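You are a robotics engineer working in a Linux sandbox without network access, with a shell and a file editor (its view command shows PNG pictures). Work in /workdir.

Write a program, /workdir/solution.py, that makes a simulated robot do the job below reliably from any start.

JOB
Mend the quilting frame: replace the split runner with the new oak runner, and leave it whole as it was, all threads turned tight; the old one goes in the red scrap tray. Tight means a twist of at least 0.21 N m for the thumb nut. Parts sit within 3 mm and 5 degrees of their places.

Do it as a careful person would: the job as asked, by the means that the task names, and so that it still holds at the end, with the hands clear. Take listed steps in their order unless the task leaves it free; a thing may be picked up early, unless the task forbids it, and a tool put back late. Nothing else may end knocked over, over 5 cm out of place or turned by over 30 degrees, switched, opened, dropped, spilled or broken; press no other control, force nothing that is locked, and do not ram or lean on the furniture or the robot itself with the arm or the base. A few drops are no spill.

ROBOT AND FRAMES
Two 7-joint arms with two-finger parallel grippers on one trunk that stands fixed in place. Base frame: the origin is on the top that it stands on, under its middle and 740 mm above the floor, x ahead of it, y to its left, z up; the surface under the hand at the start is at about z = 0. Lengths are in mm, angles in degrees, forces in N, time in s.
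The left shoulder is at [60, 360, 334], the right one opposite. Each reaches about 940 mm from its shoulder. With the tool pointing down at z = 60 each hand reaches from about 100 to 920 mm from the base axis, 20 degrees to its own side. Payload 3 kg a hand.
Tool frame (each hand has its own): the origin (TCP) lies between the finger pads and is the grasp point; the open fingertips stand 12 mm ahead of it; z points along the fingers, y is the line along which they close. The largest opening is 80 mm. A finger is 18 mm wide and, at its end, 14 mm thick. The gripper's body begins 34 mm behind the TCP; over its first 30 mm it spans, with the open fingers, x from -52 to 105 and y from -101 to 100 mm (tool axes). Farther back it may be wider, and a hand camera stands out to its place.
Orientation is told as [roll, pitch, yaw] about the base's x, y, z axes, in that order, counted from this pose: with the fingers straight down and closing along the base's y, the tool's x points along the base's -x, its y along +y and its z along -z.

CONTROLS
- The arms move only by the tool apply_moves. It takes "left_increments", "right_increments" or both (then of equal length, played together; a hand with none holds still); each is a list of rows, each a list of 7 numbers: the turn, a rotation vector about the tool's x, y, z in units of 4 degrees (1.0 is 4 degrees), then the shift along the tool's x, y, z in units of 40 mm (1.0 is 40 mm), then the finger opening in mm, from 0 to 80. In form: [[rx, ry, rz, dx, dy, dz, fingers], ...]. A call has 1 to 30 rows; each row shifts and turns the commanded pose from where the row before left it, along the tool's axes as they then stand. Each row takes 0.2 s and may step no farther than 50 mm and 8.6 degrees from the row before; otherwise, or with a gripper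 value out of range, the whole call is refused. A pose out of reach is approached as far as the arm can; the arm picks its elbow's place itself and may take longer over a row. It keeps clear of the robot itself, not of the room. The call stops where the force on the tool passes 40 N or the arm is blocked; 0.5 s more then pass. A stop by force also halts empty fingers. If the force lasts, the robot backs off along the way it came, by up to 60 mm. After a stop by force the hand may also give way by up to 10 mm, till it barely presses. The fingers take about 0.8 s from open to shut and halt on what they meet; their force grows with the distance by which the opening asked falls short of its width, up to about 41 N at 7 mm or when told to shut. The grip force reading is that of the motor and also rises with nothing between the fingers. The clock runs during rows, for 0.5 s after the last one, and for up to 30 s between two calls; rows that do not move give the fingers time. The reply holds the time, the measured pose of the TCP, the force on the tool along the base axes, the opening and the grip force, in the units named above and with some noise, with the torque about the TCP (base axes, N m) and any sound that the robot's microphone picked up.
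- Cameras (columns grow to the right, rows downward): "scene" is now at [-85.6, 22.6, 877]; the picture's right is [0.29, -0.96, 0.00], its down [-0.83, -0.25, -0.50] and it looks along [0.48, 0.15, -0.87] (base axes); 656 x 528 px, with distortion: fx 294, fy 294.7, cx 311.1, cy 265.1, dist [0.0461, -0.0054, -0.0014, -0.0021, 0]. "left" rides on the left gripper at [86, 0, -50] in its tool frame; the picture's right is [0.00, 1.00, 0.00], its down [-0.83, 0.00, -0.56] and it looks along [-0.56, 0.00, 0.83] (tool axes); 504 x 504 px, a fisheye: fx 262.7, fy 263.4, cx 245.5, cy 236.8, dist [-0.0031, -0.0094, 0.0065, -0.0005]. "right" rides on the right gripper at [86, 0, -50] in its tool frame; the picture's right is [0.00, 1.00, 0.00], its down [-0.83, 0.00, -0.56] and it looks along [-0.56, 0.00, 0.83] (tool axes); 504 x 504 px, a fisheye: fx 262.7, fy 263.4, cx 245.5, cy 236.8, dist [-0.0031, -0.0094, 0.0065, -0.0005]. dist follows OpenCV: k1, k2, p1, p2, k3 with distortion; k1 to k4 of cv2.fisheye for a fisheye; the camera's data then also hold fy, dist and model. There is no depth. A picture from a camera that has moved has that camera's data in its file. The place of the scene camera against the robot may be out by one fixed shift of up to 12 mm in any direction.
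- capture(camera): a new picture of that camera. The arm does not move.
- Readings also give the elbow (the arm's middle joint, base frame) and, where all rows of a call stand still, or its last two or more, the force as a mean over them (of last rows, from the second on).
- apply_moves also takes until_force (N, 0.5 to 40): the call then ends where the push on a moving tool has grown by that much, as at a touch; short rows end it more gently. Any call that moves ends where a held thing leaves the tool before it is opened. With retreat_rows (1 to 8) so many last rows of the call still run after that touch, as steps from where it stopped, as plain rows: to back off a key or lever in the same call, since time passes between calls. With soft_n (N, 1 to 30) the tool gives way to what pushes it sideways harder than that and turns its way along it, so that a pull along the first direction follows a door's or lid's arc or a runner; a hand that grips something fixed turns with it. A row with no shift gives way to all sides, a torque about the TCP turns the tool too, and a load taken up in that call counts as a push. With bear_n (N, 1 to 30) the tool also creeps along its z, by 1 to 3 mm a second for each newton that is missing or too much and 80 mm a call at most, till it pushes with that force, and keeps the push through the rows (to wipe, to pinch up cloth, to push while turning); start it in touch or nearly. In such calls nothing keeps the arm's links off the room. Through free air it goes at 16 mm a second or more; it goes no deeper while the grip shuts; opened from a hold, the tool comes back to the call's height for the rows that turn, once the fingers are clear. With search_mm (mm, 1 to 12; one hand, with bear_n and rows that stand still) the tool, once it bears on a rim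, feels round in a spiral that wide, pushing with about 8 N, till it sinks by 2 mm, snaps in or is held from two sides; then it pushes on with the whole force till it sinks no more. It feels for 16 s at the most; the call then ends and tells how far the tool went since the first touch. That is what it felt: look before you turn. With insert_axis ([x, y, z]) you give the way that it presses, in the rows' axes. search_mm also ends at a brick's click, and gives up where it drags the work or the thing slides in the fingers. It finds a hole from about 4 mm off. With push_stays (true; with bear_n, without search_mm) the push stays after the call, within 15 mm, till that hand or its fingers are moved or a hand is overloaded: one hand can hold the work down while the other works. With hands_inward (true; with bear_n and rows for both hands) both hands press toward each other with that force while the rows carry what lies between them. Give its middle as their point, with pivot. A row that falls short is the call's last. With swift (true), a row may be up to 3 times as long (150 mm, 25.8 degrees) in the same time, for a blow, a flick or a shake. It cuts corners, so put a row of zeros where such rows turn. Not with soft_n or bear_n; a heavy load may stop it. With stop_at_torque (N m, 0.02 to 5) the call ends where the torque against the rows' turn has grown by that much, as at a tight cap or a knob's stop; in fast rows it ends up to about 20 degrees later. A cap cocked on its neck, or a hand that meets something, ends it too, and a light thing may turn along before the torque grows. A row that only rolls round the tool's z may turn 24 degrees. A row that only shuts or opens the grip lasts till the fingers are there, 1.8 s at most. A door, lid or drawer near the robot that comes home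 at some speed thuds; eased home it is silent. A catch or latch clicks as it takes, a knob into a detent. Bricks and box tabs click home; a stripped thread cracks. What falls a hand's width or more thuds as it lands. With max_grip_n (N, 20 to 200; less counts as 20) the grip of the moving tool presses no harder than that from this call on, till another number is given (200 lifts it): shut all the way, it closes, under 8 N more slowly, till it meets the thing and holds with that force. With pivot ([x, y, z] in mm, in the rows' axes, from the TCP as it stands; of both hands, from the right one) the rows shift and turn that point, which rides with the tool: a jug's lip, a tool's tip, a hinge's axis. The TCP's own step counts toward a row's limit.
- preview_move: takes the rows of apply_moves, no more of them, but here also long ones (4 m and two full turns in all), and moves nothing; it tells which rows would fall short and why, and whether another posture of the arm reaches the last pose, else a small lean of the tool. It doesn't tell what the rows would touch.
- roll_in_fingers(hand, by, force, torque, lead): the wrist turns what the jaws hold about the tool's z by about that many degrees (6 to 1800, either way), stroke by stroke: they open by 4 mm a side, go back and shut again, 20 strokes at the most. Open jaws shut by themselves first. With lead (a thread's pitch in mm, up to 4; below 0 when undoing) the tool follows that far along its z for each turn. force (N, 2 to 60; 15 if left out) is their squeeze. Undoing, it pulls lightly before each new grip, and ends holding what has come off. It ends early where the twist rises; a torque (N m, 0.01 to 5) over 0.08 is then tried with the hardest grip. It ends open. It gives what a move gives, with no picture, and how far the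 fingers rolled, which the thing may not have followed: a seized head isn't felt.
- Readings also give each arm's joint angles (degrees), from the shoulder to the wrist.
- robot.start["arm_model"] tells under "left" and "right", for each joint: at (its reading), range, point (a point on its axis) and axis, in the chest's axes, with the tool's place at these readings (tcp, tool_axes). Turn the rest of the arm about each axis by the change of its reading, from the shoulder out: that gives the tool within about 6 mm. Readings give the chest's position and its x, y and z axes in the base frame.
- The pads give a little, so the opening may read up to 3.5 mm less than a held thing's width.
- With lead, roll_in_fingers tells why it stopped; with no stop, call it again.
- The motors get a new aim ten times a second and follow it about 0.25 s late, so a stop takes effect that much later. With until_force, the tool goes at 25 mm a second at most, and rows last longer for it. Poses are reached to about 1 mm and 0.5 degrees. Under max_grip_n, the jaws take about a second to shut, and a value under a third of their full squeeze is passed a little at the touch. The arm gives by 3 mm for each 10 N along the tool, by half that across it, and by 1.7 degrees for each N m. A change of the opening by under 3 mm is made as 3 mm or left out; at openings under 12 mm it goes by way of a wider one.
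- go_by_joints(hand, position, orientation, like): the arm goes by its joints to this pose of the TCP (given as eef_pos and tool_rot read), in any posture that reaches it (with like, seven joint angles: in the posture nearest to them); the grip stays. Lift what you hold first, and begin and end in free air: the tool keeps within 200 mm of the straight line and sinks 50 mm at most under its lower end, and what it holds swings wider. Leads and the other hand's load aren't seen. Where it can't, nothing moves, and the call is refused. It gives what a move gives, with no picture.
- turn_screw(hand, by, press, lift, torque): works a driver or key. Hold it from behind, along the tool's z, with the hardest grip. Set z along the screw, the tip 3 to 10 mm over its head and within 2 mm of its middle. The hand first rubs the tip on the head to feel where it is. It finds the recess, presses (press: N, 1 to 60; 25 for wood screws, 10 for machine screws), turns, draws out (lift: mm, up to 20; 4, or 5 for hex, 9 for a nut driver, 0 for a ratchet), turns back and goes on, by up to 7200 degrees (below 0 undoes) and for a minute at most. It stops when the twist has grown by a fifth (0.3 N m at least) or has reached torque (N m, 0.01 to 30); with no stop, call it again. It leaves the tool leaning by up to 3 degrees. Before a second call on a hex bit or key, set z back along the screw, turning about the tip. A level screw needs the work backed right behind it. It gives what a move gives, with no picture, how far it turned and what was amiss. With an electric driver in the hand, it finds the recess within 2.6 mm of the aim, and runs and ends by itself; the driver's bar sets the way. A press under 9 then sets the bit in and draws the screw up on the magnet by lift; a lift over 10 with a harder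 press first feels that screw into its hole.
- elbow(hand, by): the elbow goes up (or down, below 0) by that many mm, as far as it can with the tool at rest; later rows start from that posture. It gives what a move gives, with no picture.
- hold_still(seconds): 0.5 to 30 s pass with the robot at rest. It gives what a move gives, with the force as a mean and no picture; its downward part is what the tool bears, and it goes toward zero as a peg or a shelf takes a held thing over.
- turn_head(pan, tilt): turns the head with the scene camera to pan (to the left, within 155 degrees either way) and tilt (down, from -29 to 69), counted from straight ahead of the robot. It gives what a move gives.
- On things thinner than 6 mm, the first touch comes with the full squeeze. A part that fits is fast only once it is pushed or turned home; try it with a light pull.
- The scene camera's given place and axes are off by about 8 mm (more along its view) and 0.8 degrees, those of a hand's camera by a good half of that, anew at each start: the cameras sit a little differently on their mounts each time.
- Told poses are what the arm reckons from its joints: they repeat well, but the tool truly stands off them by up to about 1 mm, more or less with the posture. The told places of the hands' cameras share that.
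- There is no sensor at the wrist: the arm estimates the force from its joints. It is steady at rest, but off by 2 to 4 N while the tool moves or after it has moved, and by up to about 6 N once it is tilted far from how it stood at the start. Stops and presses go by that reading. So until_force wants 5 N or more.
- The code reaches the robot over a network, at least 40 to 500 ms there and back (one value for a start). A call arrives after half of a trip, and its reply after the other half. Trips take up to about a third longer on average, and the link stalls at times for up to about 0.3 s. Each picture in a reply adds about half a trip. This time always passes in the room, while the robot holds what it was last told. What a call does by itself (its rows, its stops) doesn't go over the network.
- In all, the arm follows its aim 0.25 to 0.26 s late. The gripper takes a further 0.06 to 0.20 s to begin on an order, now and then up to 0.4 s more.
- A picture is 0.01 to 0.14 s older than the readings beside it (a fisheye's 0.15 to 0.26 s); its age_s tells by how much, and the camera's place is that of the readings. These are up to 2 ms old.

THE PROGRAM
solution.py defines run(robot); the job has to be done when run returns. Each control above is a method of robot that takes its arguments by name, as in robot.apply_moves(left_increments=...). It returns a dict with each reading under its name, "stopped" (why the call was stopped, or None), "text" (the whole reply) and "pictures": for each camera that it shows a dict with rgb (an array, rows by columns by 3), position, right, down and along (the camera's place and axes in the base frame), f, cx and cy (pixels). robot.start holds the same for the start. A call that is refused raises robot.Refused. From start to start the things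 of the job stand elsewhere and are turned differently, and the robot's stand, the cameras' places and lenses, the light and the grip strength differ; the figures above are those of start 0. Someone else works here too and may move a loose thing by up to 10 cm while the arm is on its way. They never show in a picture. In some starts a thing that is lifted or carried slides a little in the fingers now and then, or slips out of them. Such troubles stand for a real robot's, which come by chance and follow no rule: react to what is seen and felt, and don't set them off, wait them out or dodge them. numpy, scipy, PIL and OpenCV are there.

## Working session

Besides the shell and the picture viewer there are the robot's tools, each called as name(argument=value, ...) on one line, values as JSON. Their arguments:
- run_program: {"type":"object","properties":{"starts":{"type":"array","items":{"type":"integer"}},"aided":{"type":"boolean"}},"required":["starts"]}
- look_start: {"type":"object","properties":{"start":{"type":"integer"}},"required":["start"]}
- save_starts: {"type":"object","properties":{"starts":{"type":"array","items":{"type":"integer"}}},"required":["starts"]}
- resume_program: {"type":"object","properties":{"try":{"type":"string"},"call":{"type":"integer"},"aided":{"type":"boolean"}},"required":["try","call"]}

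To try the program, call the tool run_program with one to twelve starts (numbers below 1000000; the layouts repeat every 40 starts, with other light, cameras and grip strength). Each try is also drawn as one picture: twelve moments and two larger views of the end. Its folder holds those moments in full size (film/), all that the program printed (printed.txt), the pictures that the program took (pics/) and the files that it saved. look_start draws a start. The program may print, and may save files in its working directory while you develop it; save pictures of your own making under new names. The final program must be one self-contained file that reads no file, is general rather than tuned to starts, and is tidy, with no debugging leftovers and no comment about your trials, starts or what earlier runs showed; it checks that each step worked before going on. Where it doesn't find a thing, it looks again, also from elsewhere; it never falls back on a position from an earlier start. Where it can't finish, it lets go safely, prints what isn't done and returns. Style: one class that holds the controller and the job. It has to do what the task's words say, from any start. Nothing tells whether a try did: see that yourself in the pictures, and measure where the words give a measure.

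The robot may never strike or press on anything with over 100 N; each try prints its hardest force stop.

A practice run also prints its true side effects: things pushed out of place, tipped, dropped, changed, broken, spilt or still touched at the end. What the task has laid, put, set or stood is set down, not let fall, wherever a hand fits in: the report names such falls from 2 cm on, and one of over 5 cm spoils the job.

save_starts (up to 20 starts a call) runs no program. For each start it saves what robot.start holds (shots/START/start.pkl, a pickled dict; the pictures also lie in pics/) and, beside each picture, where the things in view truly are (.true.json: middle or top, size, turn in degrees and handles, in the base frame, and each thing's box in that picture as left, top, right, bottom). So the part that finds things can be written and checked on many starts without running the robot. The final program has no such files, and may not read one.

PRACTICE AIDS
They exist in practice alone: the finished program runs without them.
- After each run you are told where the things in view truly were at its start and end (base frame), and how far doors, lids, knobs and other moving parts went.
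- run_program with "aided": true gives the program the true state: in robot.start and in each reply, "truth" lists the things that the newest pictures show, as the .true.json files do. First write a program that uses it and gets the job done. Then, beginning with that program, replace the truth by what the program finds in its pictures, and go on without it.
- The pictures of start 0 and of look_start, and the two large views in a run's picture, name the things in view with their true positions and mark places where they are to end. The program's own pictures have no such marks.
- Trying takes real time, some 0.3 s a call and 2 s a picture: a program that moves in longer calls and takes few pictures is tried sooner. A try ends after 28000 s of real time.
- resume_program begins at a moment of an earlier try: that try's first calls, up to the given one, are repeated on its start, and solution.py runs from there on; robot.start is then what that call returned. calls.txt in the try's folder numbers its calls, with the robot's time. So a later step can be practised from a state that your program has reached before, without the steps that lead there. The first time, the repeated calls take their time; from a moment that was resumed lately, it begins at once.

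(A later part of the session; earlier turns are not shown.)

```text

















































































































































































































































































































































































































































































































































































































































































































































































































































































































































































































































































































































































































































































































































































































































































































































































































































































































































































































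 END 227.4 calls 95 corr {'scene': array([ 5.86,  2.77, -5.85, -0.34,  1.03, -0.06]), 'right': array([0., 0., 0., 0., 0., 0.]), 'left': array([ 0.55,  1.47, -3.41, -0.04, -0.02, -0.22])}

start 47: the program ran to its end; ended at 720 s after 313 calls; force stops 0; side effects: runner split is still touched; picture: runs/009_start47/film.png
truly, at the start (base frame, mm): frame stand middle [363.0, 16.0, 48.0], turned 2.0 degrees; oak runner middle [361.0, 94.0, 59.0], turned 2.0 degrees; oak runner middle [482.0, 361.0, 9.0], turned 143.0 degrees; frame stretcher middle [238.0, 12.0, 75.0], turned 92.0 degrees; frame stretcher middle [488.0, 20.0, 75.0], turned 92.0 degrees; thumb nut middle [241.0, -66.0, 90.0], turned 2.0 degrees; thumb nut middle [236.0, 90.0, 90.0], turned 2.0 degrees; thumb nut middle [490.0, -58.0, 90.0], turned 2.0 degrees; thumb nut middle [486.0, 98.0, 90.0], turned 2.0 degrees; split runner middle [366.0, -62.0, 59.0], turned 2.0 degrees; scrap tray top [550.0, 441.0, 4.0], turned 45.0 degrees; red scrap tray middle [550.0, 441.0, 11.0], turned 45.0 degrees; quilting frame leaflet middle [317.0, 632.0, 133.0], turned 42.0 degrees
truly, at the end (base frame, mm): frame stand middle [362.0, 17.0, 48.0], turned 2.0 degrees; oak runner middle [359.0, 94.0, 59.0], turned 2.0 degrees; oak runner middle [482.0, 361.0, 9.0], turned 143.0 degrees; frame stretcher middle [343.0, -206.0, 7.0], turned -178.0 degrees; frame stretcher middle [383.0, 234.0, 7.0], turned -178.0 degrees; thumb nut middle [544.0, -166.0, 8.0], turned 0.0 degrees; thumb nut middle [383.0, 315.0, 8.0], turned 102.0 degrees; thumb nut middle [123.0, 76.0, 8.0], turned 153.0 degrees; thumb nut middle [642.0, 135.0, 8.0], turned -169.0 degrees; split runner middle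 [379.0, 446.0, 550.0], turned 15.0 degrees; scrap tray top [550.0, 441.0, 4.0], turned 45.0 degrees






















































































































































































































































































































































































































































































































































































































































































































































































































































































































































































































































































































































































































































































































































































































































































































































































































































































































































































































































































































































































































































































































































































































































































































































































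 END 719.4 calls 313 corr {'scene': array([ 0.99,  8.44, -0.94, -0.26, -0.01,  0.5 ]), 'right': array([-1.46,  4.15, -2.47,  0.15, -0.24,  0.62]), 'left': array([ 0.75,  2.38, -8.  ,  0.31,  0.06,  0.03])}

start 48: the program ran to its end; ended at 670 s after 299 calls; force stops 0; side effects: runner split is still touched; picture: runs/009_start48/film.png
truly, at the start (base frame, mm): frame stand middle [262.0, 67.0, 48.0], turned 3.0 degrees; oak runner middle [258.0, 145.0, 59.0], turned 3.0 degrees; oak runner middle [477.0, 13.0, 9.0], turned 95.0 degrees; frame stretcher middle [137.0, 61.0, 75.0], turned 93.0 degrees; frame stretcher middle [387.0, 73.0, 75.0], turned 93.0 degrees; thumb nut middle [141.0, -17.0, 90.0], turned 3.0 degrees; thumb nut middle [133.0, 139.0, 90.0], turned 3.0 degrees; thumb nut middle [391.0, -4.0, 90.0], turned 3.0 degrees; thumb nut middle [383.0, 151.0, 90.0], turned 3.0 degrees; split runner middle [266.0, -11.0, 59.0], turned 3.0 degrees; scrap tray top [609.0, 28.0, 4.0], turned 8.0 degrees; quilting frame leaflet middle [586.0, 329.0, 133.0], turned 1.0 degrees; red scrap tray middle [609.0, 28.0, 11.0], turned 8.0 degrees; blue doll quilt middle [888.0, 148.0, 22.0], its own corners [[886.0, 60.0, 3.0], [823.0, 177.0, 3.0], [906.0, 267.0, 9.0], [875.0, 142.0, 72.0]], 27% lying open
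truly, at the end (base frame, mm): frame stand middle [265.0, 8.0, 48.0], turned 3.0 degrees; oak runner middle [260.0, 86.0, 59.0], turned 3.0 degrees; oak runner middle [477.0, 13.0, 9.0], turned 95.0 degrees; frame stretcher middle [365.0, -293.0, 7.0], turned -177.0 degrees; frame stretcher middle [385.0, -212.0, 7.0], turned -178.0 degrees; thumb nut middle [545.0, -292.0, 8.0], turned 118.0 degrees; thumb nut middle [645.0, -212.0, 8.0], turned 90.0 degrees; thumb nut middle [565.0, -212.0, 8.0], turned 140.0 degrees; thumb nut middle [285.0, 247.0, 8.0], turned -173.0 degrees; split runner middle [379.0, -445.0, 550.0], turned -15.0 degrees; scrap tray top [609.0, 29.0, 4.0], turned 8.0 degrees
























































































































































































































































































































































































































































































































































































































































































































































































































































































































































































































































































































































































































































































































































































































































































































































































































































































































































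















































































































































































































































































































































































































































































































































































































































 END 669.6 calls 299 corr {'scene': array([-5.32,  1.86, -9.87,  0.06, -0.05,  0.31]), 'right': array([ 5.37, -0.56, -9.28, -0.15,  0.08,  0.06]), 'left': array([0., 0., 0., 0., 0., 0.])}

start 49: the program ran to its end; ended at 689 s after 323 calls; force stops 0; side effects: runner split is still touched; picture: runs/009_start49/film.png
truly, at the start (base frame, mm): frame stand middle [228.0, 25.0, 48.0], turned -64.0 degrees; oak runner middle [298.0, 59.0, 59.0], turned -64.0 degrees; oak runner middle [577.0, -6.0, 9.0], turned 76.0 degrees; frame stretcher middle [172.0, 137.0, 75.0], turned 26.0 degrees; frame stretcher middle [283.0, -87.0, 75.0], turned 26.0 degrees; thumb nut middle [102.0, 102.0, 90.0], turned -64.0 degrees; thumb nut middle [242.0, 171.0, 90.0], turned -64.0 degrees; thumb nut middle [214.0, -122.0, 90.0], turned -64.0 degrees; thumb nut middle [353.0, -52.0, 90.0], turned -64.0 degrees; split runner middle [158.0, -10.0, 59.0], turned -64.0 degrees; scrap tray top [696.0, 18.0, 4.0], turned -2.0 degrees; quilting frame leaflet middle [667.0, 330.0, 133.0], turned -4.0 degrees; red scrap tray middle [696.0, 18.0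, 11.0], turned -2.0 degrees
truly, at the end (base frame, mm): frame stand middle [252.0, 38.0, 48.0], turned -63.0 degrees; oak runner middle [321.0, 73.0, 59.0], turned -63.0 degrees; oak runner middle [577.0, -6.0, 9.0], turned 76.0 degrees; frame stretcher middle [453.0, 138.0, 7.0], turned -64.0 degrees; frame stretcher middle [373.0, -221.0, 7.0], turned -176.0 degrees; thumb nut middle [632.0, -221.0, 8.0], turned 44.0 degrees; thumb nut middle [293.0, 299.0, 8.0], turned -54.0 degrees; thumb nut middle [554.0, -222.0, 8.0], turned -85.0 degrees; thumb nut middle [412.0, -142.0, 8.0], turned -161.0 degrees; split runner middle [378.0, -445.0, 543.0], turned 165.0 degrees; scrap tray top [696.0, 18.0, 4.0], turned -2.0 degrees























































































































































































































































































































































































































































































































































































































































































































































































































































































































































































































































































































































































































































































































































































































































































































































































































































































































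
























































































































































































































































































































































































































































































































































































































































 END 688.9 calls 323 corr {'scene': array([ 0.94,  1.9 , -8.3 ,  0.4 , -0.06, -0.21]), 'right': array([ 3.05,  0.01, -3.59, -0.47,  0.15,  0.  ]), 'left': array([ -2.75,   4.34, -10.78,   0.06,   0.08,   0.14])}

start 51: the program ran to its end; ended at 571 s after 213 calls; force stops 0; side effects: none; picture: runs/009_start51/film.png
truly, at the start (base frame, mm): frame stand middle [240.0, -109.0, 48.0], turned -54.0 degrees; oak runner middle [303.0, -63.0, 59.0], turned -54.0 degrees; oak runner middle [572.0, -1.0, 9.0], turned 82.0 degrees; frame stretcher middle [166.0, -8.0, 75.0], turned 36.0 degrees; frame stretcher middle [314.0, -210.0, 75.0], turned 36.0 degrees; thumb nut middle [103.0, -54.0, 90.0], turned -54.0 degrees; thumb nut middle [229.0, 38.0, 90.0], turned -54.0 degrees; thumb nut middle [251.0, -256.0, 90.0], turned -54.0 degrees; thumb nut middle [377.0, -164.0, 90.0], turned -54.0 degrees; split runner middle [177.0, -155.0, 59.0], turned -54.0 degrees; scrap tray top [707.0, 21.0, 4.0], turned 6.0 degrees; red scrap tray middle [707.0, 21.0, 11.0], turned 6.0 degrees; quilting frame leaflet middle [650.0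, 342.0, 133.0], turned 0.0 degrees; blue doll quilt middle [988.0, 148.0, 22.0], its own corners [[986.0, 60.0, 3.0], [923.0, 177.0, 3.0], [1006.0, 267.0, 9.0], [975.0, 142.0, 72.0]], 27% lying open
truly, at the end (base frame, mm): frame stand middle [287.0, -73.0, 48.0], turned -54.0 degrees; oak runner middle [350.0, -27.0, 59.0], turned -54.0 degrees; oak runner middle [572.0, -1.0, 9.0], turned 82.0 degrees; frame stretcher middle [213.0, 28.0, 75.0], turned 36.0 degrees; frame stretcher middle [360.0, -174.0, 75.0], turned 36.0 degrees; thumb nut middle [150.0, -18.0, 97.0], turned 17.0 degrees; thumb nut middle [607.0, -214.0, 8.0], turned 72.0 degrees; thumb nut middle [448.0, -274.0, 8.0], turned -90.0 degrees; thumb nut middle [528.0, -214.0, 8.0], turned -48.0 degrees; split runner middle [224.0, -119.0, 59.0], turned -54.0 degrees; scrap tray top [707.0, 21.0, 4.0], turned 6.0 degrees















































































































































































































































































































































































































































































































































































































































































































































































































































































































































































































































































































































































































































































































































































































































































































































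






































































































































































































































































































































































































































































































































































































































































































































































































































 END 571.1 calls 213 corr {'scene': array([ 8.26, -1.32, 19.93, -0.24, -0.35, -0.04]), 'right': array([-2.5 , -5.44,  4.15, -0.5 , -0.03,  0.04]), 'left': array([-2.28, -2.47,  5.59,  0.02,  0.37,  0.29])}

start 52: the program ran to its end; ended at 743 s after 298 calls; force stops 0; side effects: runner split is still touched; picture: runs/009_start52/film.png
truly, at the start (base frame, mm): frame stand middle [266.0, -59.0, 48.0], turned 35.0 degrees; oak runner middle [221.0, 5.0, 59.0], turned 35.0 degrees; oak runner middle [596.0, 9.0, 9.0], turned 96.0 degrees; frame stretcher middle [163.0, -130.0, 75.0], turned 125.0 degrees; frame stretcher middle [369.0, 12.0, 75.0], turned 125.0 degrees; thumb nut middle [207.0, -194.0, 90.0], turned 35.0 degrees; thumb nut middle [119.0, -66.0, 90.0], turned 35.0 degrees; thumb nut middle [413.0, -52.0, 90.0], turned 35.0 degrees; thumb nut middle [324.0, 76.0, 90.0], turned 35.0 degrees; split runner middle [310.0, -123.0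, 59.0], turned 35.0 degrees; scrap tray top [704.0, 27.0, 4.0], turned -1.0 degrees; quilting frame leaflet middle [655.0, 330.0, 133.0], turned 4.0 degrees; red scrap tray middle [704.0, 27.0, 11.0], turned -1.0 degrees
truly, at the end (base frame, mm): frame stand middle [314.0, -27.0, 48.0], turned 34.0 degrees; oak runner middle [270.0, 38.0, 59.0], turned 34.0 degrees; oak runner middle [596.0, 9.0, 9.0], turned 96.0 degrees; frame stretcher middle [474.0, -227.0, 7.0], turned -168.0 degrees; frame stretcher middle [275.0, 235.0, 7.0], turned -168.0 degrees; thumb nut middle [374.0, -327.0, 8.0], turned -33.0 degrees; thumb nut middle [155.0, 134.0, 8.0], turned -30.0 degrees; thumb nut middle [654.0, -206.0, 8.0], turned -175.0 degrees; thumb nut middle [535.0, -126.0, 8.0], turned -87.0 degrees; split runner middle [379.0, 446.0, 549.0], turned 15.0 degrees; scrap tray top [704.0, 27.0, 4.0], turned -1.0 degrees
























































































































































































































































































































































































































































































































































































































































































































































































































































































































































































































































































































































































































































































































































































































































































































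























































































































































































































































































































































































































































































































































































































































































































































































































































 END 743.0 calls 298 corr {'scene': array([ 1.  , -0.44, 17.7 ,  0.72, -0.06,  0.25]), 'right': array([ -4.66,   5.18, -15.31,  -0.44,  -0.3 ,   0.11]), 'left': array([ 0.13,  1.4 , -2.04,  0.07,  0.12, -0.17])}

start 53: the program ran to its end; ended at 1511 s after 649 calls; force stops 0; side effects: none; picture: runs/009_start53/film.png
truly, at the start (base frame, mm): frame stand middle [318.0, -81.0, 48.0], turned 16.0 degrees; oak runner middle [296.0, -7.0, 59.0], turned 16.0 degrees; oak runner middle [581.0, 19.0, 9.0], turned 95.0 degrees; frame stretcher middle [197.0, -116.0, 75.0], turned 106.0 degrees; frame stretcher middle [438.0, -47.0, 75.0], turned 106.0 degrees; thumb nut middle [219.0, -191.0, 90.0], turned 16.0 degrees; thumb nut middle [176.0, -41.0, 90.0], turned 16.0 degrees; thumb nut middle [459.0, -122.0, 90.0], turned 16.0 degrees; thumb nut middle [416.0, 28.0, 90.0], turned 16.0 degrees; split runner middle [339.0,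 -156.0, 59.0], turned 16.0 degrees; scrap tray top [700.0, 26.0, 4.0], turned -8.0 degrees; quilting frame leaflet middle [662.0, 319.0, 133.0], turned 0.0 degrees; red scrap tray middle [700.0, 26.0, 11.0], turned -8.0 degrees; blue doll quilt middle [988.0, 148.0, 22.0], its own corners [[986.0, 60.0, 3.0], [923.0, 177.0, 3.0], [1006.0, 267.0, 9.0], [975.0, 142.0, 72.0]], 27% lying open
truly, at the end (base frame, mm): frame stand middle [396.0, -136.0, 48.0], turned 62.0 degrees; oak runner middle [327.0, -100.0, 59.0], turned 62.0 degrees; oak runner middle [465.0, -172.0, 59.0], turned -118.0 degrees; frame stretcher middle [339.0, -246.0, 75.0], turned 152.0 degrees; frame stretcher middle [455.0, -25.0, 75.0], turned 152.0 degrees; thumb nut middle [490.0, -294.0, 8.0], turned -8.0 degrees; thumb nut middle [400.0, -316.0, 8.0], turned 91.0 degrees; thumb nut middle [458.0, -294.0, 8.0], turned -119.0 degrees; thumb nut middle [386.0, 11.0, 90.0], turned 157.0 degrees; split runner middle [697.0, 24.0, 13.0], turned -98.0 degrees; scrap tray top [700.0, 26.0, 4.0], turned -8.0 degrees







































































































































































































































































































































































































































































































































































































































































































































































































































































































































































































































































































































































































































































































































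







































































































































































































































































































































































































































































































































































































































































































































































































































































































































































































































 END 1510.9 calls 649 corr {'scene': array([  6.14, -12.11,   1.13,   0.61,   0.2 ,   0.19]), 'right': array([ 3.92, -1.17, -2.04, -0.14, -0.27, -0.49]), 'left': array([-4.05, -0.46,  2.19,  0.33,  0.18, -0.2 ])}
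```

```bash
cd /workdir/runs; for s in 40 41 43 44 47 48 49 52; do echo == $s; grep -A12 -m1 "lay_down .* tray" 009_start$s/printed.txt | grep -v follow | cut -c1-170 | head -7; done; echo; echo == 42; grep -A40 -m1 "lay_down .* tray" 009_start42/printed.txt | cut -c1-200
```

```text
== 40
  641.5 #268  >lay_down left tray
  648.0 #271    recognise view (381.6 -167.4 0.0 y-1.6) 130 2.00 40 [10,10,1.50,0.10] f -> fit(363.0 -171.9 -5.1 y-1.4) s0.75 n119 d1.27 
  648.0 #271   see_loose view scrap tray -> True 
  650.9 #274    recognise view (363.0 -171.9 0.0 y-1.4) 130 2.00 40 [10,10,1.50,0.10] f -> fit(363.7 -171.8 -5.6 y-1.5) s0.85 n123 d1.59 
  650.9 #274   see_loose view scrap tray -> True 
  659.4 #279   touch_down left 11.94 -> 24.40 (363.9 -172.2 24.4 y-1.7) F[-0.1, -0.4, 0.4] w29.5
  660.8 #280   touch_down left 11.94 9.00 -> 24.30 (364.1 -172.4 24.3 y-1.7) F[-0.4, 0.2, -0.9] w29.5
== 41
  547.1 #242  >lay_down left tray
  550.6 #245    recognise view (696.8 13.8 0.0 y-83.2) 130 2.00 40 [10,10,1.50,0.10] f -> fit(698.6 12.3 -5.4 y-83.5) s0.80 n128 d1.21 
  550.6 #245   see_loose view scrap tray -> True 
  558.1 #250   touch_down left 10.87 -> 22.77 (699.6 11.9 22.8 y-83.7) F[-0.1, -0.4, 0.0] w29.4
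  559.4 #251   touch_down left 10.87 9.00 -> 22.67 (699.5 11.7 22.7 y-83.7) F[-0.3, -0.5, 1.1] w29.4
  561.1 #252  lay_down -> False 
  561.1 #252  >lay_down left tray
== 43
  568.4 #251  >lay_down right tray
  572.8 #254    recognise view (719.8 34.0 0.0 y-89.4) 130 2.00 40 [10,10,1.50,0.10] f -> fit(719.7 39.1 -5.5 y-89.1) s0.79 n127 d1.30 
  572.8 #254   see_loose view scrap tray -> True 
  580.7 #259   touch_down right 10.30 -> 22.37 (720.1 39.4 22.4 y90.8) F[-2.5, 0.0, 0.4] w29.6
  582.2 #260   touch_down right 10.30 9.00 -> 22.37 (720.4 39.7 22.4 y90.8) F[-2.1, 0.2, 0.5] w29.6
  583.9 #261  lay_down -> False 
  583.9 #261  >lay_down right tray
== 44
  649.8 #288  >lay_down left tray
  654.6 #291    recognise view (563.7 451.1 0.0 y-52.9) 130 2.00 40 [10,10,1.50,0.10] f -> fit(563.9 449.2 -5.3 y-53.1) s0.76 n127 d0.59 
  654.6 #291   see_loose view scrap tray -> True 
  662.5 #296   touch_down left 11.38 -> 23.14 (563.5 449.0 23.1 y-53.1) F[-1.2, -1.8, -0.3] w29.4
  663.7 #297   touch_down left 11.38 9.00 -> 23.14 (563.9 449.1 23.1 y-53.1) F[-0.8, -1.2, 0.0] w29.4
  665.6 #298  lay_down -> False 
  665.6 #298  >lay_down left tray
== 47
  639.5 #262  >lay_down left tray
  644.1 #265    recognise view (551.6 441.2 0.0 y-45.2) 130 2.00 40 [10,10,1.50,0.10] f -> fit(557.8 436.3 -5.9 y-45.2) s0.78 n132 d0.55 
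  644.1 #265   see_loose view scrap tray -> True 
  653.2 #270   touch_down left 11.15 -> 23.75 (557.9 435.5 23.8 y-45.5) F[0.1, -0.5, 3.1] w29.4
  654.6 #271   touch_down left 11.15 9.00 -> 23.65 (558.4 435.9 23.7 y-45.5) F[-0.3, 0.2, 2.1] w29.4
  656.7 #272  lay_down -> False 
  656.7 #272  >lay_down left tray
== 48
  596.0 #248  >lay_down right tray
  600.4 #251    recognise view (610.6 28.8 0.0 y-81.7) 130 2.00 40 [10,10,1.50,0.10] f -> fit(609.5 36.3 -5.9 y-81.6) s0.79 n135 d0.45 
  600.4 #251   see_loose view scrap tray -> True 
  608.1 #256   touch_down right 10.52 -> 22.94 (610.5 37.3 22.9 y98.5) F[-0.2, 3.0, -1.0] w29.4
  609.5 #257   touch_down right 10.52 9.00 -> 22.94 (610.4 37.6 22.9 y98.5) F[-0.6, 2.0, -1.8] w29.4
  611.3 #258  lay_down -> False 
  611.3 #258  >lay_down right tray
== 49
  612.0 #269  >lay_down right tray
  615.4 #272    recognise view (698.5 15.3 0.0 y88.7) 130 2.00 40 [10,10,1.50,0.10] f -> fit(699.3 21.5 -6.3 y88.4) s0.79 n126 d1.61 
  615.4 #272   see_loose view scrap tray -> False 
  618.2 #275    recognise view (698.5 15.3 0.0 y88.7) 130 2.00 40 [10,10,1.50,0.10] f -> fit(699.1 17.8 -6.6 y88.3) s0.77 n135 d0.46 
  618.2 #275   see_loose view scrap tray -> True 
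  626.5 #280   touch_down right 14.01 -> 27.10 (698.9 17.8 27.1 y88.4) F[-1.3, 1.4, -0.3] w29.4
  627.9 #281   touch_down right 14.01 9.00 -> 26.50 (699.7 17.9 26.5 y88.3) F[-1.9, 1.7, 0.4] w29.4
== 52
  654.0 #247  >lay_down left tray
  659.9 #250    recognise view (706.6 25.7 0.0 y-90.6) 130 2.00 40 [10,10,1.50,0.10] f -> fit(706.0 21.9 -5.5 y-90.8) s0.79 n125 d1.31 
  659.9 #250   see_loose view scrap tray -> True 
  669.4 #255   touch_down left 10.75 -> 22.70 (706.0 22.0 22.7 y-90.8) F[-0.5, -0.3, 0.8] w29.4
  671.0 #256   touch_down left 10.75 9.00 -> 22.70 (706.0 21.7 22.7 y-90.8) F[-0.2, 0.3, 1.4] w29.4
  673.2 #257  lay_down -> False 
  673.2 #257  >lay_down left tray

== 42
  582.0 #223  >lay_down right tray
  586.8 #226   follow view split runner -> None [ -0.69   0.33 -19.91   0.82  -0.06   0.04] looks [ -0.61   0.45 -19.89   1.26  -0.06   0.04]
  586.8 #226    recognise view (717.6 16.5 0.0 y-84.8) 130 2.00 40 [10,10,1.50,0.10] f -> fit(711.4 12.4 -0.2 y-84.6) s0.95 n63 d2.69 
  586.8 #226   see_loose view scrap tray -> False 
  589.9 #229   follow view split runner -> None [ -0.69   0.33 -19.91   0.82  -0.06   0.04] looks [ -0.61   0.45 -19.89   1.26  -0.06   0.04]
  589.9 #229    recognise view (717.6 16.5 0.0 y-84.8) 130 2.00 40 [10,10,1.50,0.10] f -> fit(711.5 12.1 0.0 y-84.6) s0.96 n77 d2.09 
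  589.9 #229   see_loose view scrap tray -> False 
  592.7 #232   follow view split runner -> None [ -0.4    0.44 -19.92   1.23  -0.02   0.02] looks [ -0.32   0.56 -19.9    1.68  -0.02   0.02]
  592.7 #232    recognise view (717.6 16.5 0.0 y-84.8) 130 2.00 40 [10,10,1.50,0.10] f -> fit(711.8 12.2 -0.2 y-84.6) s0.96 n79 d1.92 
  592.7 #232   see_loose view scrap tray -> False 
  595.9 #235   follow view split runner -> None [ -0.4    0.44 -19.92   1.23  -0.02   0.02] looks [ -0.32   0.56 -19.9    1.68  -0.02   0.02]
  595.9 #235    recognise view (717.6 16.5 0.0 y-84.8) 130 2.00 40 [10,10,1.50,0.10] f -> fit(713.3 17.3 -3.4 y-84.6) s0.93 n88 d0.52 
  595.9 #235   see_loose view scrap tray -> True 
  599.8 #238   follow view split runner -> None [ -0.4    0.44 -19.92   1.23  -0.02   0.02] looks [ -0.32   0.56 -19.9    1.68  -0.02   0.02]
  604.9 #240   touch_down right 14.56 -> 24.62 (712.9 17.5 24.6 y95.5) F[-0.3, -1.8, 0.6] w29.4
  606.4 #241   touch_down right 14.56 9.00 -> 24.62 (713.2 17.9 24.6 y95.5) F[-1.4, -2.0, 0.7] w29.4
  608.4 #242  lay_down -> False 
  608.4 #242  >lay_down right tray
  611.3 #245   follow view split runner -> None [ -2.06   0.57 -19.78   1.69   0.2   -0.04] looks [ -1.98   0.69 -19.76   2.14   0.2   -0.04]
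  611.3 #245    recognise view (713.3 17.3 0.0 y-84.6) 130 2.00 40 [10,10,1.50,0.10] f -> fit(716.5 20.8 -5.7 y-84.5) s0.97 n125 d1.36 
  611.3 #245   see_loose view scrap tray -> True 
  615.6 #248   follow view split runner -> None [ -2.06   0.57 -19.78   1.69   0.2   -0.04] looks [ -1.98   0.69 -19.76   2.14   0.2   -0.04]
  620.4 #250   touch_down right 12.05 -> 24.86 (716.3 23.1 24.9 y95.4) F[0.7, -0.6, 2.4] w29.4
  621.9 #251   touch_down right 12.05 9.00 -> 24.86 (716.3 23.1 24.9 y95.4) F[0.9, -0.2, 1.1] w29.4
  623.9 #252  lay_down -> False 
  623.9 #252  >lay_down right tray
  627.0 #255   follow view split runner -> None [ -3.06   0.75 -19.62   2.31   0.45  -0.11] looks [ -2.97   0.87 -19.6    2.75   0.45  -0.11]
  627.0 #255    recognise view (716.5 20.8 0.0 y-84.5) 130 2.00 40 [10,10,1.50,0.10] f -> fit(713.5 -11.1 -0.0 y-84.6) s0.92 n68 d2.08 
  627.0 #255   see_loose view scrap tray -> False 
  630.2 #258   follow view split runner -> None [ -2.56   0.8  -19.64   2.57   0.47  -0.12] looks [ -2.48   0.92 -19.61   3.02   0.48  -0.12]
  630.2 #258    recognise view (716.5 20.8 0.0 y-84.5) 130 2.00 40 [10,10,1.50,0.10] f -> fit(711.0 17.0 -0.2 y-84.6) s0.93 n75 d2.12 
  630.2 #258   see_loose view scrap tray -> False 
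  633.4 #261   follow view split runner -> None [ -2.19   0.87 -19.64   2.8    0.5   -0.12] looks [ -2.1    0.99 -19.62   3.24   0.5   -0.13]
  633.4 #261    recognise view (716.5 20.8 0.0 y-84.5) 130 2.00 40 [10,10,1.50,0.10] f -> fit(710.9 18.5 -0.2 y-84.6) s0.90 n74 d2.05 
  633.4 #261   see_loose view scrap tray -> False 
  636.6 #264   follow view split runner -> None [ -2.19   0.87 -19.64   2.8    0.5   -0.12] looks [ -2.1    0.99 -19.62   3.24   0.5   -0.13]
  636.6 #264    recognise view (716.5 20.8 0.0 y-84.5) 130 2.00 40 [10,10,1.50,0.10] f -> fit(710.4 18.9 0.3 y-84.6) s0.88 n76 d0.61 
  636.6 #264   see_loose view scrap tray -> True 
  640.5 #267   follow view split runner -> None [ -1.94   0.85 -19.65   2.67   0.51  -0.12] looks [ -1.86   0.97 -19.63   3.12   0.51  -0.12]
  646.1 #269   touch_down right 17.98 -> 24.57 (710.6 21.0 24.6 y95.4) F[0.7, -0.6, 1.6] w29.4
  647.2 #270   let_go right 4.30 -> None (710.5 21.0 24.5 y95.4) F[0.9, -0.5, 1.3] w37.4
```

View /workdir/runs/009_start42/film.png

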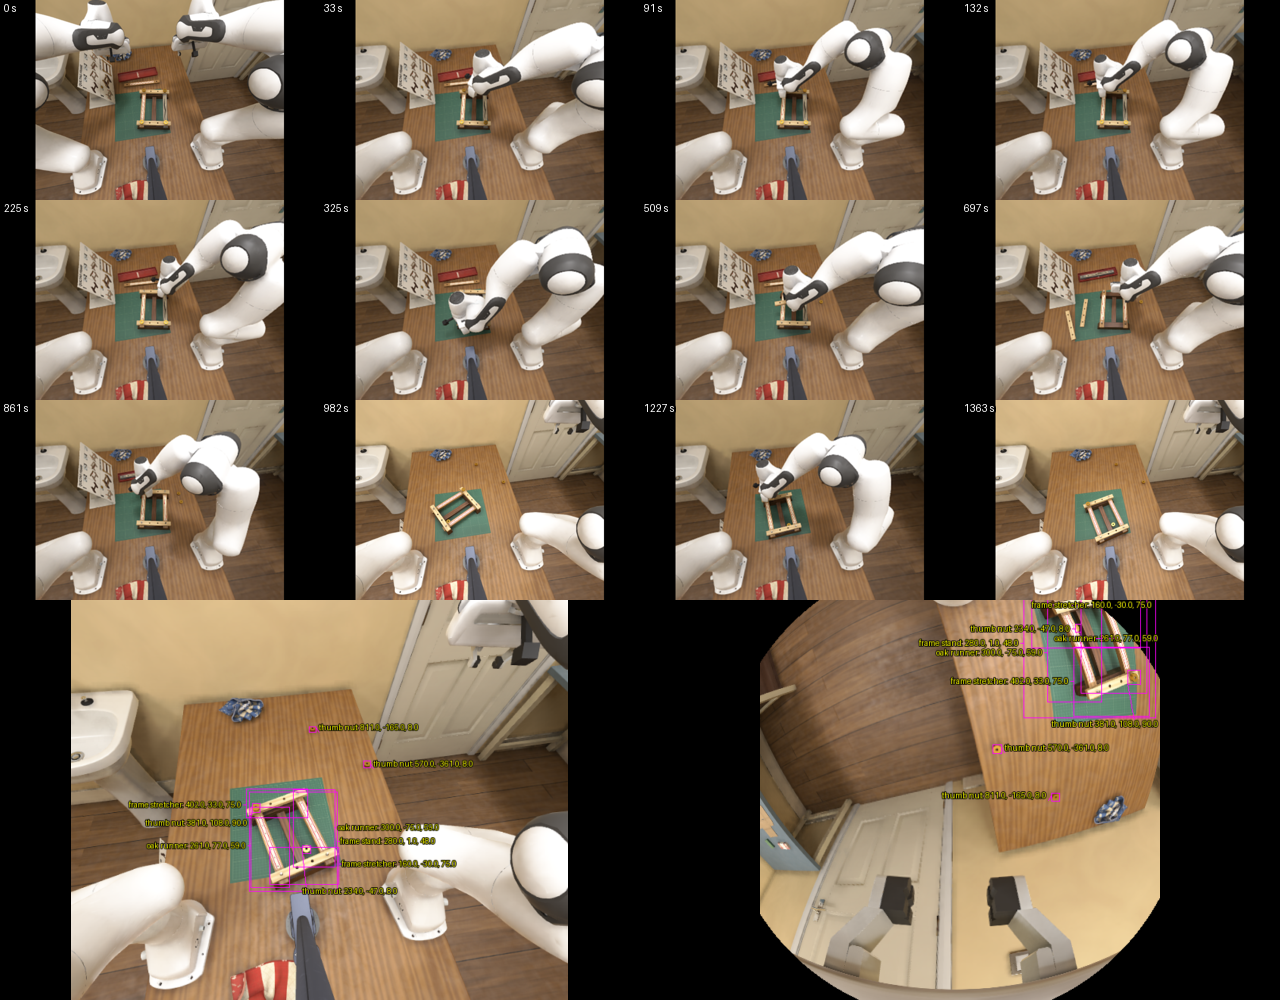

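```bash
cd /workdir/runs; grep -A150 -m1 ">transfer new runner" 009_start42/printed.txt | grep -v "^ *$" | cut -c1-210 | head -128
```

```text
  649.6 #273 >transfer new runner seat
  649.6 #273  >take new runner seat
  655.4 #278    recognise view (609.0 -9.1 0.0 y89.1) 130 2.00 40 [10,10,1.50,0.10] f -> fit(608.9 -9.3 0.2 y89.2) s0.97 n205 d0.24 
  655.4 #278   see_loose view new runner -> True 
  659.5 #282    recognise view (608.9 -9.3 0.0 y89.2) 130 2.00 40 [10,10,1.50,0.10] f -> fit(608.4 -9.2 0.0 y89.2) s0.95 n182 d0.18 
  659.5 #282   see_loose view new runner -> True 
  665.8 #287   settle right (609.2 50.8 35.0 y89.2) -> None [ 0.09 -0.13  0.11 -0.06  0.08  0.15]
  667.8 #288   touch_down right 19.00 8.00 -> 19.69 (609.4 51.6 19.7 y89.1) F[-1.2, -0.3, 1.0] w43.5
  670.2 #291   follow view new runner -> None [-60.84   0.13 -19.57   0.22   0.18   0.02] looks [-60.84   0.25 -19.54   0.67   0.21   0.02]
  673.6 #293  take -> right 
  673.6 #293  >put_on right
  678.3 #296   follow view new runner -> None [-60.84   0.13 -19.57   0.22   0.18   0.02] looks [-60.84   0.25 -19.54   0.67   0.21   0.02]
  678.3 #296    recognise view (341.6 -69.0 0.0 y-10.1) 130 2.50 -> fit(341.2 -68.7 -0.6 y-10.1) s0.69 n53 d0.57 
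  678.3 #296   see_frame view -> True (341.2 -68.7 -0.6 y-10.1)
  678.3 #296   studs view -> (341.2 -68.7 -0.6 y-10.1) [-0.01 -0.    0.    0.    0.    0.01]
  683.1 #300   follow view new runner -> None [-60.84   0.13 -19.57   0.22   0.18   0.02] looks [-60.84   0.25 -19.54   0.67   0.21   0.02]
  683.1 #300   see_frame view -> True (340.9 -68.3 0.2 y-10.3)
  688.5 #305   settle right (387.4 -156.3 119.2 y-10.1) -> None [ 0.1  -0.26 -0.71  0.07 -0.29  0.02]
  693.1 #306   touch_down right 64.21 -> 70.21 (387.3 -156.6 70.2 y-10.1) F[1.5, 0.5, 1.9] w29.4
  697.1 #310    see_frame view -> True (340.5 -69.1 0.7 y-10.1)
  697.1 #310     see_mounted view new runner -> fit(326.9 -145.9 50.4 y-10.1) s0.93 n182 d0.43 
  697.1 #310    sits view new runner -> True 
  697.1 #310   release_bar right new runner -> True 
  697.1 #310  put_on -> True 
  697.1 #310 transfer -> None 
  697.1 #310 >transfer stretcher 1 seat
  697.1 #310  >take stretcher 1 seat
  704.3 #314    recognise view (362.3 150.6 0.0 y169.7) 130 2.00 40 [10,10,1.50,0.10] f -> fit(362.2 150.5 -0.2 y169.7) s0.98 n182 d0.15 
  704.3 #314   see_loose view stretcher 1 -> True 
  708.5 #318    recognise view (362.2 150.5 0.0 y169.7) 130 2.00 40 [10,10,1.50,0.10] f -> fit(308.7 135.3 -0.1 y169.8) s0.92 n170 d0.18 
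  708.5 #318   see_loose view stretcher 1 -> True 
  714.0 #323    recognise view (308.7 135.3 0.0 y169.8) 130 2.00 40 [10,10,1.50,0.10] f -> fit(308.9 135.0 -0.2 y169.9) s0.98 n181 d0.16 
  714.0 #323   see_loose view stretcher 1 -> True 
  718.0 #327    recognise view (308.9 135.0 0.0 y169.9) 130 2.00 40 [10,10,1.50,0.10] f -> fit(308.8 135.1 -0.1 y169.9) s0.98 n181 d0.09 
  718.0 #327   see_loose view stretcher 1 -> True 
  724.1 #332   settle right (308.8 135.1 30.9 y169.9) -> None [ 0.12 -0.31 -0.28  0.19  0.03  0.15]
  726.2 #333   touch_down right 14.94 8.00 -> 14.42 (308.7 134.7 14.4 y169.9) F[-0.3, -1.1, 0.4] w43.5
  728.5 #336   follow view stretcher 1 -> None [  0.31   0.2  -14.17   0.33   0.    -0.06] looks [  0.29   0.23 -14.15   0.52   0.01  -0.06]
  732.1 #338  take -> right 
  732.1 #338  >put_on right
  735.9 #341   follow view stretcher 1 -> None [  0.11   0.22 -14.11   0.2   -0.01  -0.05] looks [  0.09   0.25 -14.09   0.39  -0.01  -0.05]
  735.9 #341   see_frame view -> True (340.6 -69.5 0.3 y-10.1)
  735.9 #341   studs view -> (340.8 -69.1 0.3 y-10.1) [0.17 0.47 0.   0.   0.   0.03]
  740.5 #345   follow view stretcher 1 -> None [  0.11   0.22 -14.11   0.2   -0.01  -0.05] looks [  0.09   0.25 -14.09   0.39  -0.01  -0.05]
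  740.5 #345   see_frame view -> True (340.6 -69.1 0.3 y-10.2)
  745.9 #350   settle right (464.0 -91.1 114.4 y80.0) -> None [ 0.38  0.13 -0.41  0.17  0.11  0.01]
  749.2 #351   touch_down right 77.45 -> 82.26 (463.7 -91.3 82.3 y80.0) F[1.0, 0.1, -0.6] w27.2
  752.7 #355    see_frame view -> True (340.3 -69.2 0.3 y-10.2)
  752.7 #355     see_mounted view stretcher 1 -> fit(463.4 -91.1 67.8 y79.8) s0.92 n170 d0.30 
  752.7 #355    sits view stretcher 1 -> True 
  752.7 #355   release_bar right stretcher 1 -> True 
  752.7 #355  put_on -> True 
  752.7 #355 transfer -> None 
  752.7 #355 >transfer stretcher 2 seat
  752.7 #355  >take stretcher 2 seat
  761.6 #361    recognise view (281.8 249.8 0.0 y-167.6) 130 2.00 40 [10,10,1.50,0.10] f -> fit(281.6 249.6 -0.3 y-167.6) s0.98 n181 d0.16 
  761.6 #361   see_loose view stretcher 2 -> True 
  765.9 #365    recognise view (281.6 249.6 0.0 y-167.6) 130 2.00 40 [10,10,1.50,0.10] f -> fit(281.5 249.5 -0.0 y-167.6) s0.97 n180 d0.09 
  765.9 #365   see_loose view stretcher 2 -> True 
  771.9 #370   settle right (281.5 249.5 31.0 y-167.6) -> None [ 0.05 -0.61 -0.68 -0.39 -0.06  0.11]
  773.9 #371   touch_down right 14.99 8.00 -> 15.08 (281.8 248.8 15.1 y-167.7) F[1.0, -0.4, 0.3] w44.2
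  776.2 #374   follow view stretcher 2 -> None [  0.08   0.11 -15.17  -0.24  -0.11  -0.03] looks [  0.09   0.13 -15.17  -0.12  -0.11  -0.03]
  779.9 #376  take -> right 
  779.9 #376  >put_on right
  784.1 #379   follow view stretcher 2 -> None [ -0.07   0.13 -15.14  -0.23  -0.12  -0.04] looks [ -0.06   0.15 -15.14  -0.11  -0.11  -0.04]
  784.1 #379   see_frame view -> True (340.2 -69.4 0.1 y-10.1)
  784.1 #379   studs view -> (340.4 -69.1 0.1 y-10.2) [ 0.22  0.32  0.    0.    0.   -0.05]
  788.8 #383   follow view stretcher 2 -> None [  0.12   0.12 -15.16  -0.17  -0.06  -0.06] looks [  0.12   0.14 -15.16  -0.04  -0.06  -0.06]
  788.8 #383   see_frame view -> True (340.5 -69.6 0.2 y-10.2)
  794.3 #388   settle right (217.5 -47.2 115.3 y79.9) -> None [ 0.12 -0.37 -0.56  0.02 -0.38 -0.09]
  796.7 #389   touch_down right 78.30 -> 97.26 (217.6 -46.9 97.3 y80.0) F[0.3, -1.4, -2.4] w27.2
  799.0 #390   touch_down right 78.30 9.00 -> 83.46 (217.4 -47.4 83.5 y80.0) F[0.8, -1.8, -0.7] w27.2
  802.4 #394    see_frame view -> True (340.2 -69.7 0.4 y-10.2)
  802.4 #394     see_mounted view stretcher 2 -> fit(217.2 -47.4 68.1 y79.8) s0.89 n165 d0.30 
  802.4 #394    sits view stretcher 2 -> True 
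  802.4 #394   release_bar right stretcher 2 -> True 
  802.4 #394  put_on -> True 
  802.4 #394 transfer -> None 
  802.4 #394 >transfer thumb nut 1 seat
  802.4 #394  >take thumb nut 1 seat
  807.3 #398    recognise view (601.7 -229.2 0.0 y-32.1) 130 2.00 0 [10,10,1.50,0.10] f -> fit(601.4 -229.4 0.1 y-31.9) s0.93 n46 d0.53 
  807.3 #398   see_loose view thumb nut 1 -> True 
  811.4 #402    recognise view (601.4 -229.4 0.0 y-31.9) 130 2.00 0 [10,10,1.50,0.10] f -> fit(601.6 -229.2 0.3 y-31.9) s0.90 n45 d0.54 
  811.4 #402   see_loose view thumb nut 1 -> True 
  814.4 #404   settle right (601.6 -229.2 33.3 y30.0) -> None [-0.04 -0.13 -0.27  0.19  0.04  0.04]
  816.6 #405   touch_down right 15.26 8.00 -> 15.53 (602.1 -229.3 15.5 y29.9) F[-0.1, -0.8, 0.9] w44.2
  818.9 #408   follow view thumb nut 1 -> None [ -0.38   0.19 -15.17   0.19   0.03   0.14] looks [ -0.11   0.14 -15.25   0.05  -0.31   0.14]
  822.5 #410  take -> right 
  822.5 #410  >put_on right
  825.5 #413   follow view thumb nut 1 -> None [ -0.38   0.19 -15.17   0.19   0.03   0.14] looks [ -0.11   0.14 -15.25   0.05  -0.31   0.14]
  825.5 #413   see_frame view -> True (340.5 -68.8 0.2 y-10.2)
  825.5 #413   studs view -> (340.9 -68.9 0.2 y-10.2) [ 0.39 -0.03  0.    0.    0.    0.01]
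  828.3 #416   follow view thumb nut 1 -> None [ -0.38   0.19 -15.17   0.19   0.03   0.14] looks [ -0.11   0.14 -15.25   0.05  -0.31   0.14]
  828.3 #416   see_frame view -> True (340.7 -68.3 0.1 y-10.3)
  833.7 #421   settle right (478.1 -14.3 115.4 y21.6) -> None [ 0.15  0.38 -0.02 -0.14  0.24  0.02]
  835.2 #422   touch_down right 101.87 -> 111.59 (478.0 -14.9 111.6 y21.6) F[-1.5, -1.6, 2.4] w27.2
  837.0 #423   touch_down right 101.87 9.00 -> 104.89 (478.3 -14.9 104.9 y21.6) F[-0.8, -1.3, 2.2] w27.2
    start 104.9 [-0.8, -1.5, 2.2] [0.22, 0.08, -0.09] 27.2 35.9 18.6
    first 84 104.5 [-0.8, -3.1, 2.1] [0.08, 0.12, -0.07] 27.2 36.5 96.3
    stroke 384 102.8 [0.4, 0.0, 0.7] [0.09, 0.13, 0.1] 27.5 17.6 102.4
    stroke 684 101.3 [-2.7, -3.5, 0.8] [0.46, 0.0, 0.0] 27.5 18.0 102.4
    stroke 984 100.8 [2.0, -3.8, 0.3] [0.32, 0.18, -0.19] 27.5 17.4 103.5
    stroke 1284 99.2 [-1.6, -2.1, 1.0] [0.3, -0.04, 0.04] 27.5 17.1 102.3
    stroke 1584 98.0 [0.8, -1.1, -0.3] [0.15, 0.07, 0.07] 27.5 17.6 102.4
    stroke 1884 97.3 [-0.5, -1.0, 0.5] [0.19, 0.07, 0.0] 27.5 18.0 103.7
    stroke 2184 95.9 [0.5, -2.7, -0.1] [0.31, 0.12, 0.1] 27.2 21.3 103.1
    stroke 2484 94.4 [0.4, -1.6, -0.7] [0.34, 0.12, 0.33] 26.9 17.3 102.6
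    stroke 2784 94.1 [-1.1, -3.6, 2.1] [0.11, 0.19, 0.1] 27.5 19.4 102.2
    stroke 3084 93.9 [0.2, -2.7, 4.8] [0.32, -0.02, 0.0] 27.2 20.1 104.2
  918.4 #447   !! apply_moves None ['heard: thud, thud, thud, thud']
twists [0.02, -0.03, -0.06, -0.06, 0.06] [0.62]
    end 91.6 [1.5, 0.7, 1.2] [-0.04, -0.1, 0.62] 29.1 36.0 -142.5
  928.2 #457     recognise view (340.7 -68.3 0.0 y-10.3) 130 2.50 -> fit(339.2 49.9 -0.1 y-45.5) s0.24 n140 d0.32 
  928.2 #457    see_frame view -> False (340.7 -68.3 0.1 y-10.3)
  928.2 #457   screw_down right thumb nut 1 -> False 
  928.2 #457  put_on -> False 
  928.2 #457  >take thumb nut 1 seat
  933.8 #461    recognise view (340.7 -68.3 0.0 y-10.3) 130 2.50 -> fit(363.0 45.0 1.2 y-51.5) s0.25 n132 d0.29 
  933.8 #461   see_frame view -> False (340.7 -68.3 0.1 y-10.3)
  933.8 #461   >sight None
  942.4 #464     recognise view (340.7 -68.3 0.0 y-10.3) 250 2.50 -> fit(361.1 56.1 -0.2 y-50.4) s0.22 n184 d0.26 
  942.4 #464    see_frame view 250 -> False (340.7 -68.3 0.1 y-10.3)
  948.7 #467     recognise view (340.7 -68.3 0.0 y-10.3) 250 2.50 -> fit(360.2 57.3 0.4 y-50.9) s0.24 n168 d0.34 
  948.7 #467    see_frame view 250 -> False (340.7 -68.3 0.1 y-10.3)
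  957.0 #470     recognise view (340.7 -68.3 0.0 y-10.3) 250 2.50 -> fit(371.1 41.6 -1.2 y-51.1) s0.27 n163 d0.47 
  957.0 #470    see_frame view 250 -> False (340.7 -68.3 0.1 y-10.3)
  964.0 #473     recognise view (340.7 -68.3 0.0 y-10.3) 250 2.50 -> fit(348.7 76.5 -0.2 y-50.6) s0.19 n145 d0.23 
  964.0 #473    see_frame view 250 -> False (340.7 -68.3 0.1 y-10.3)
```

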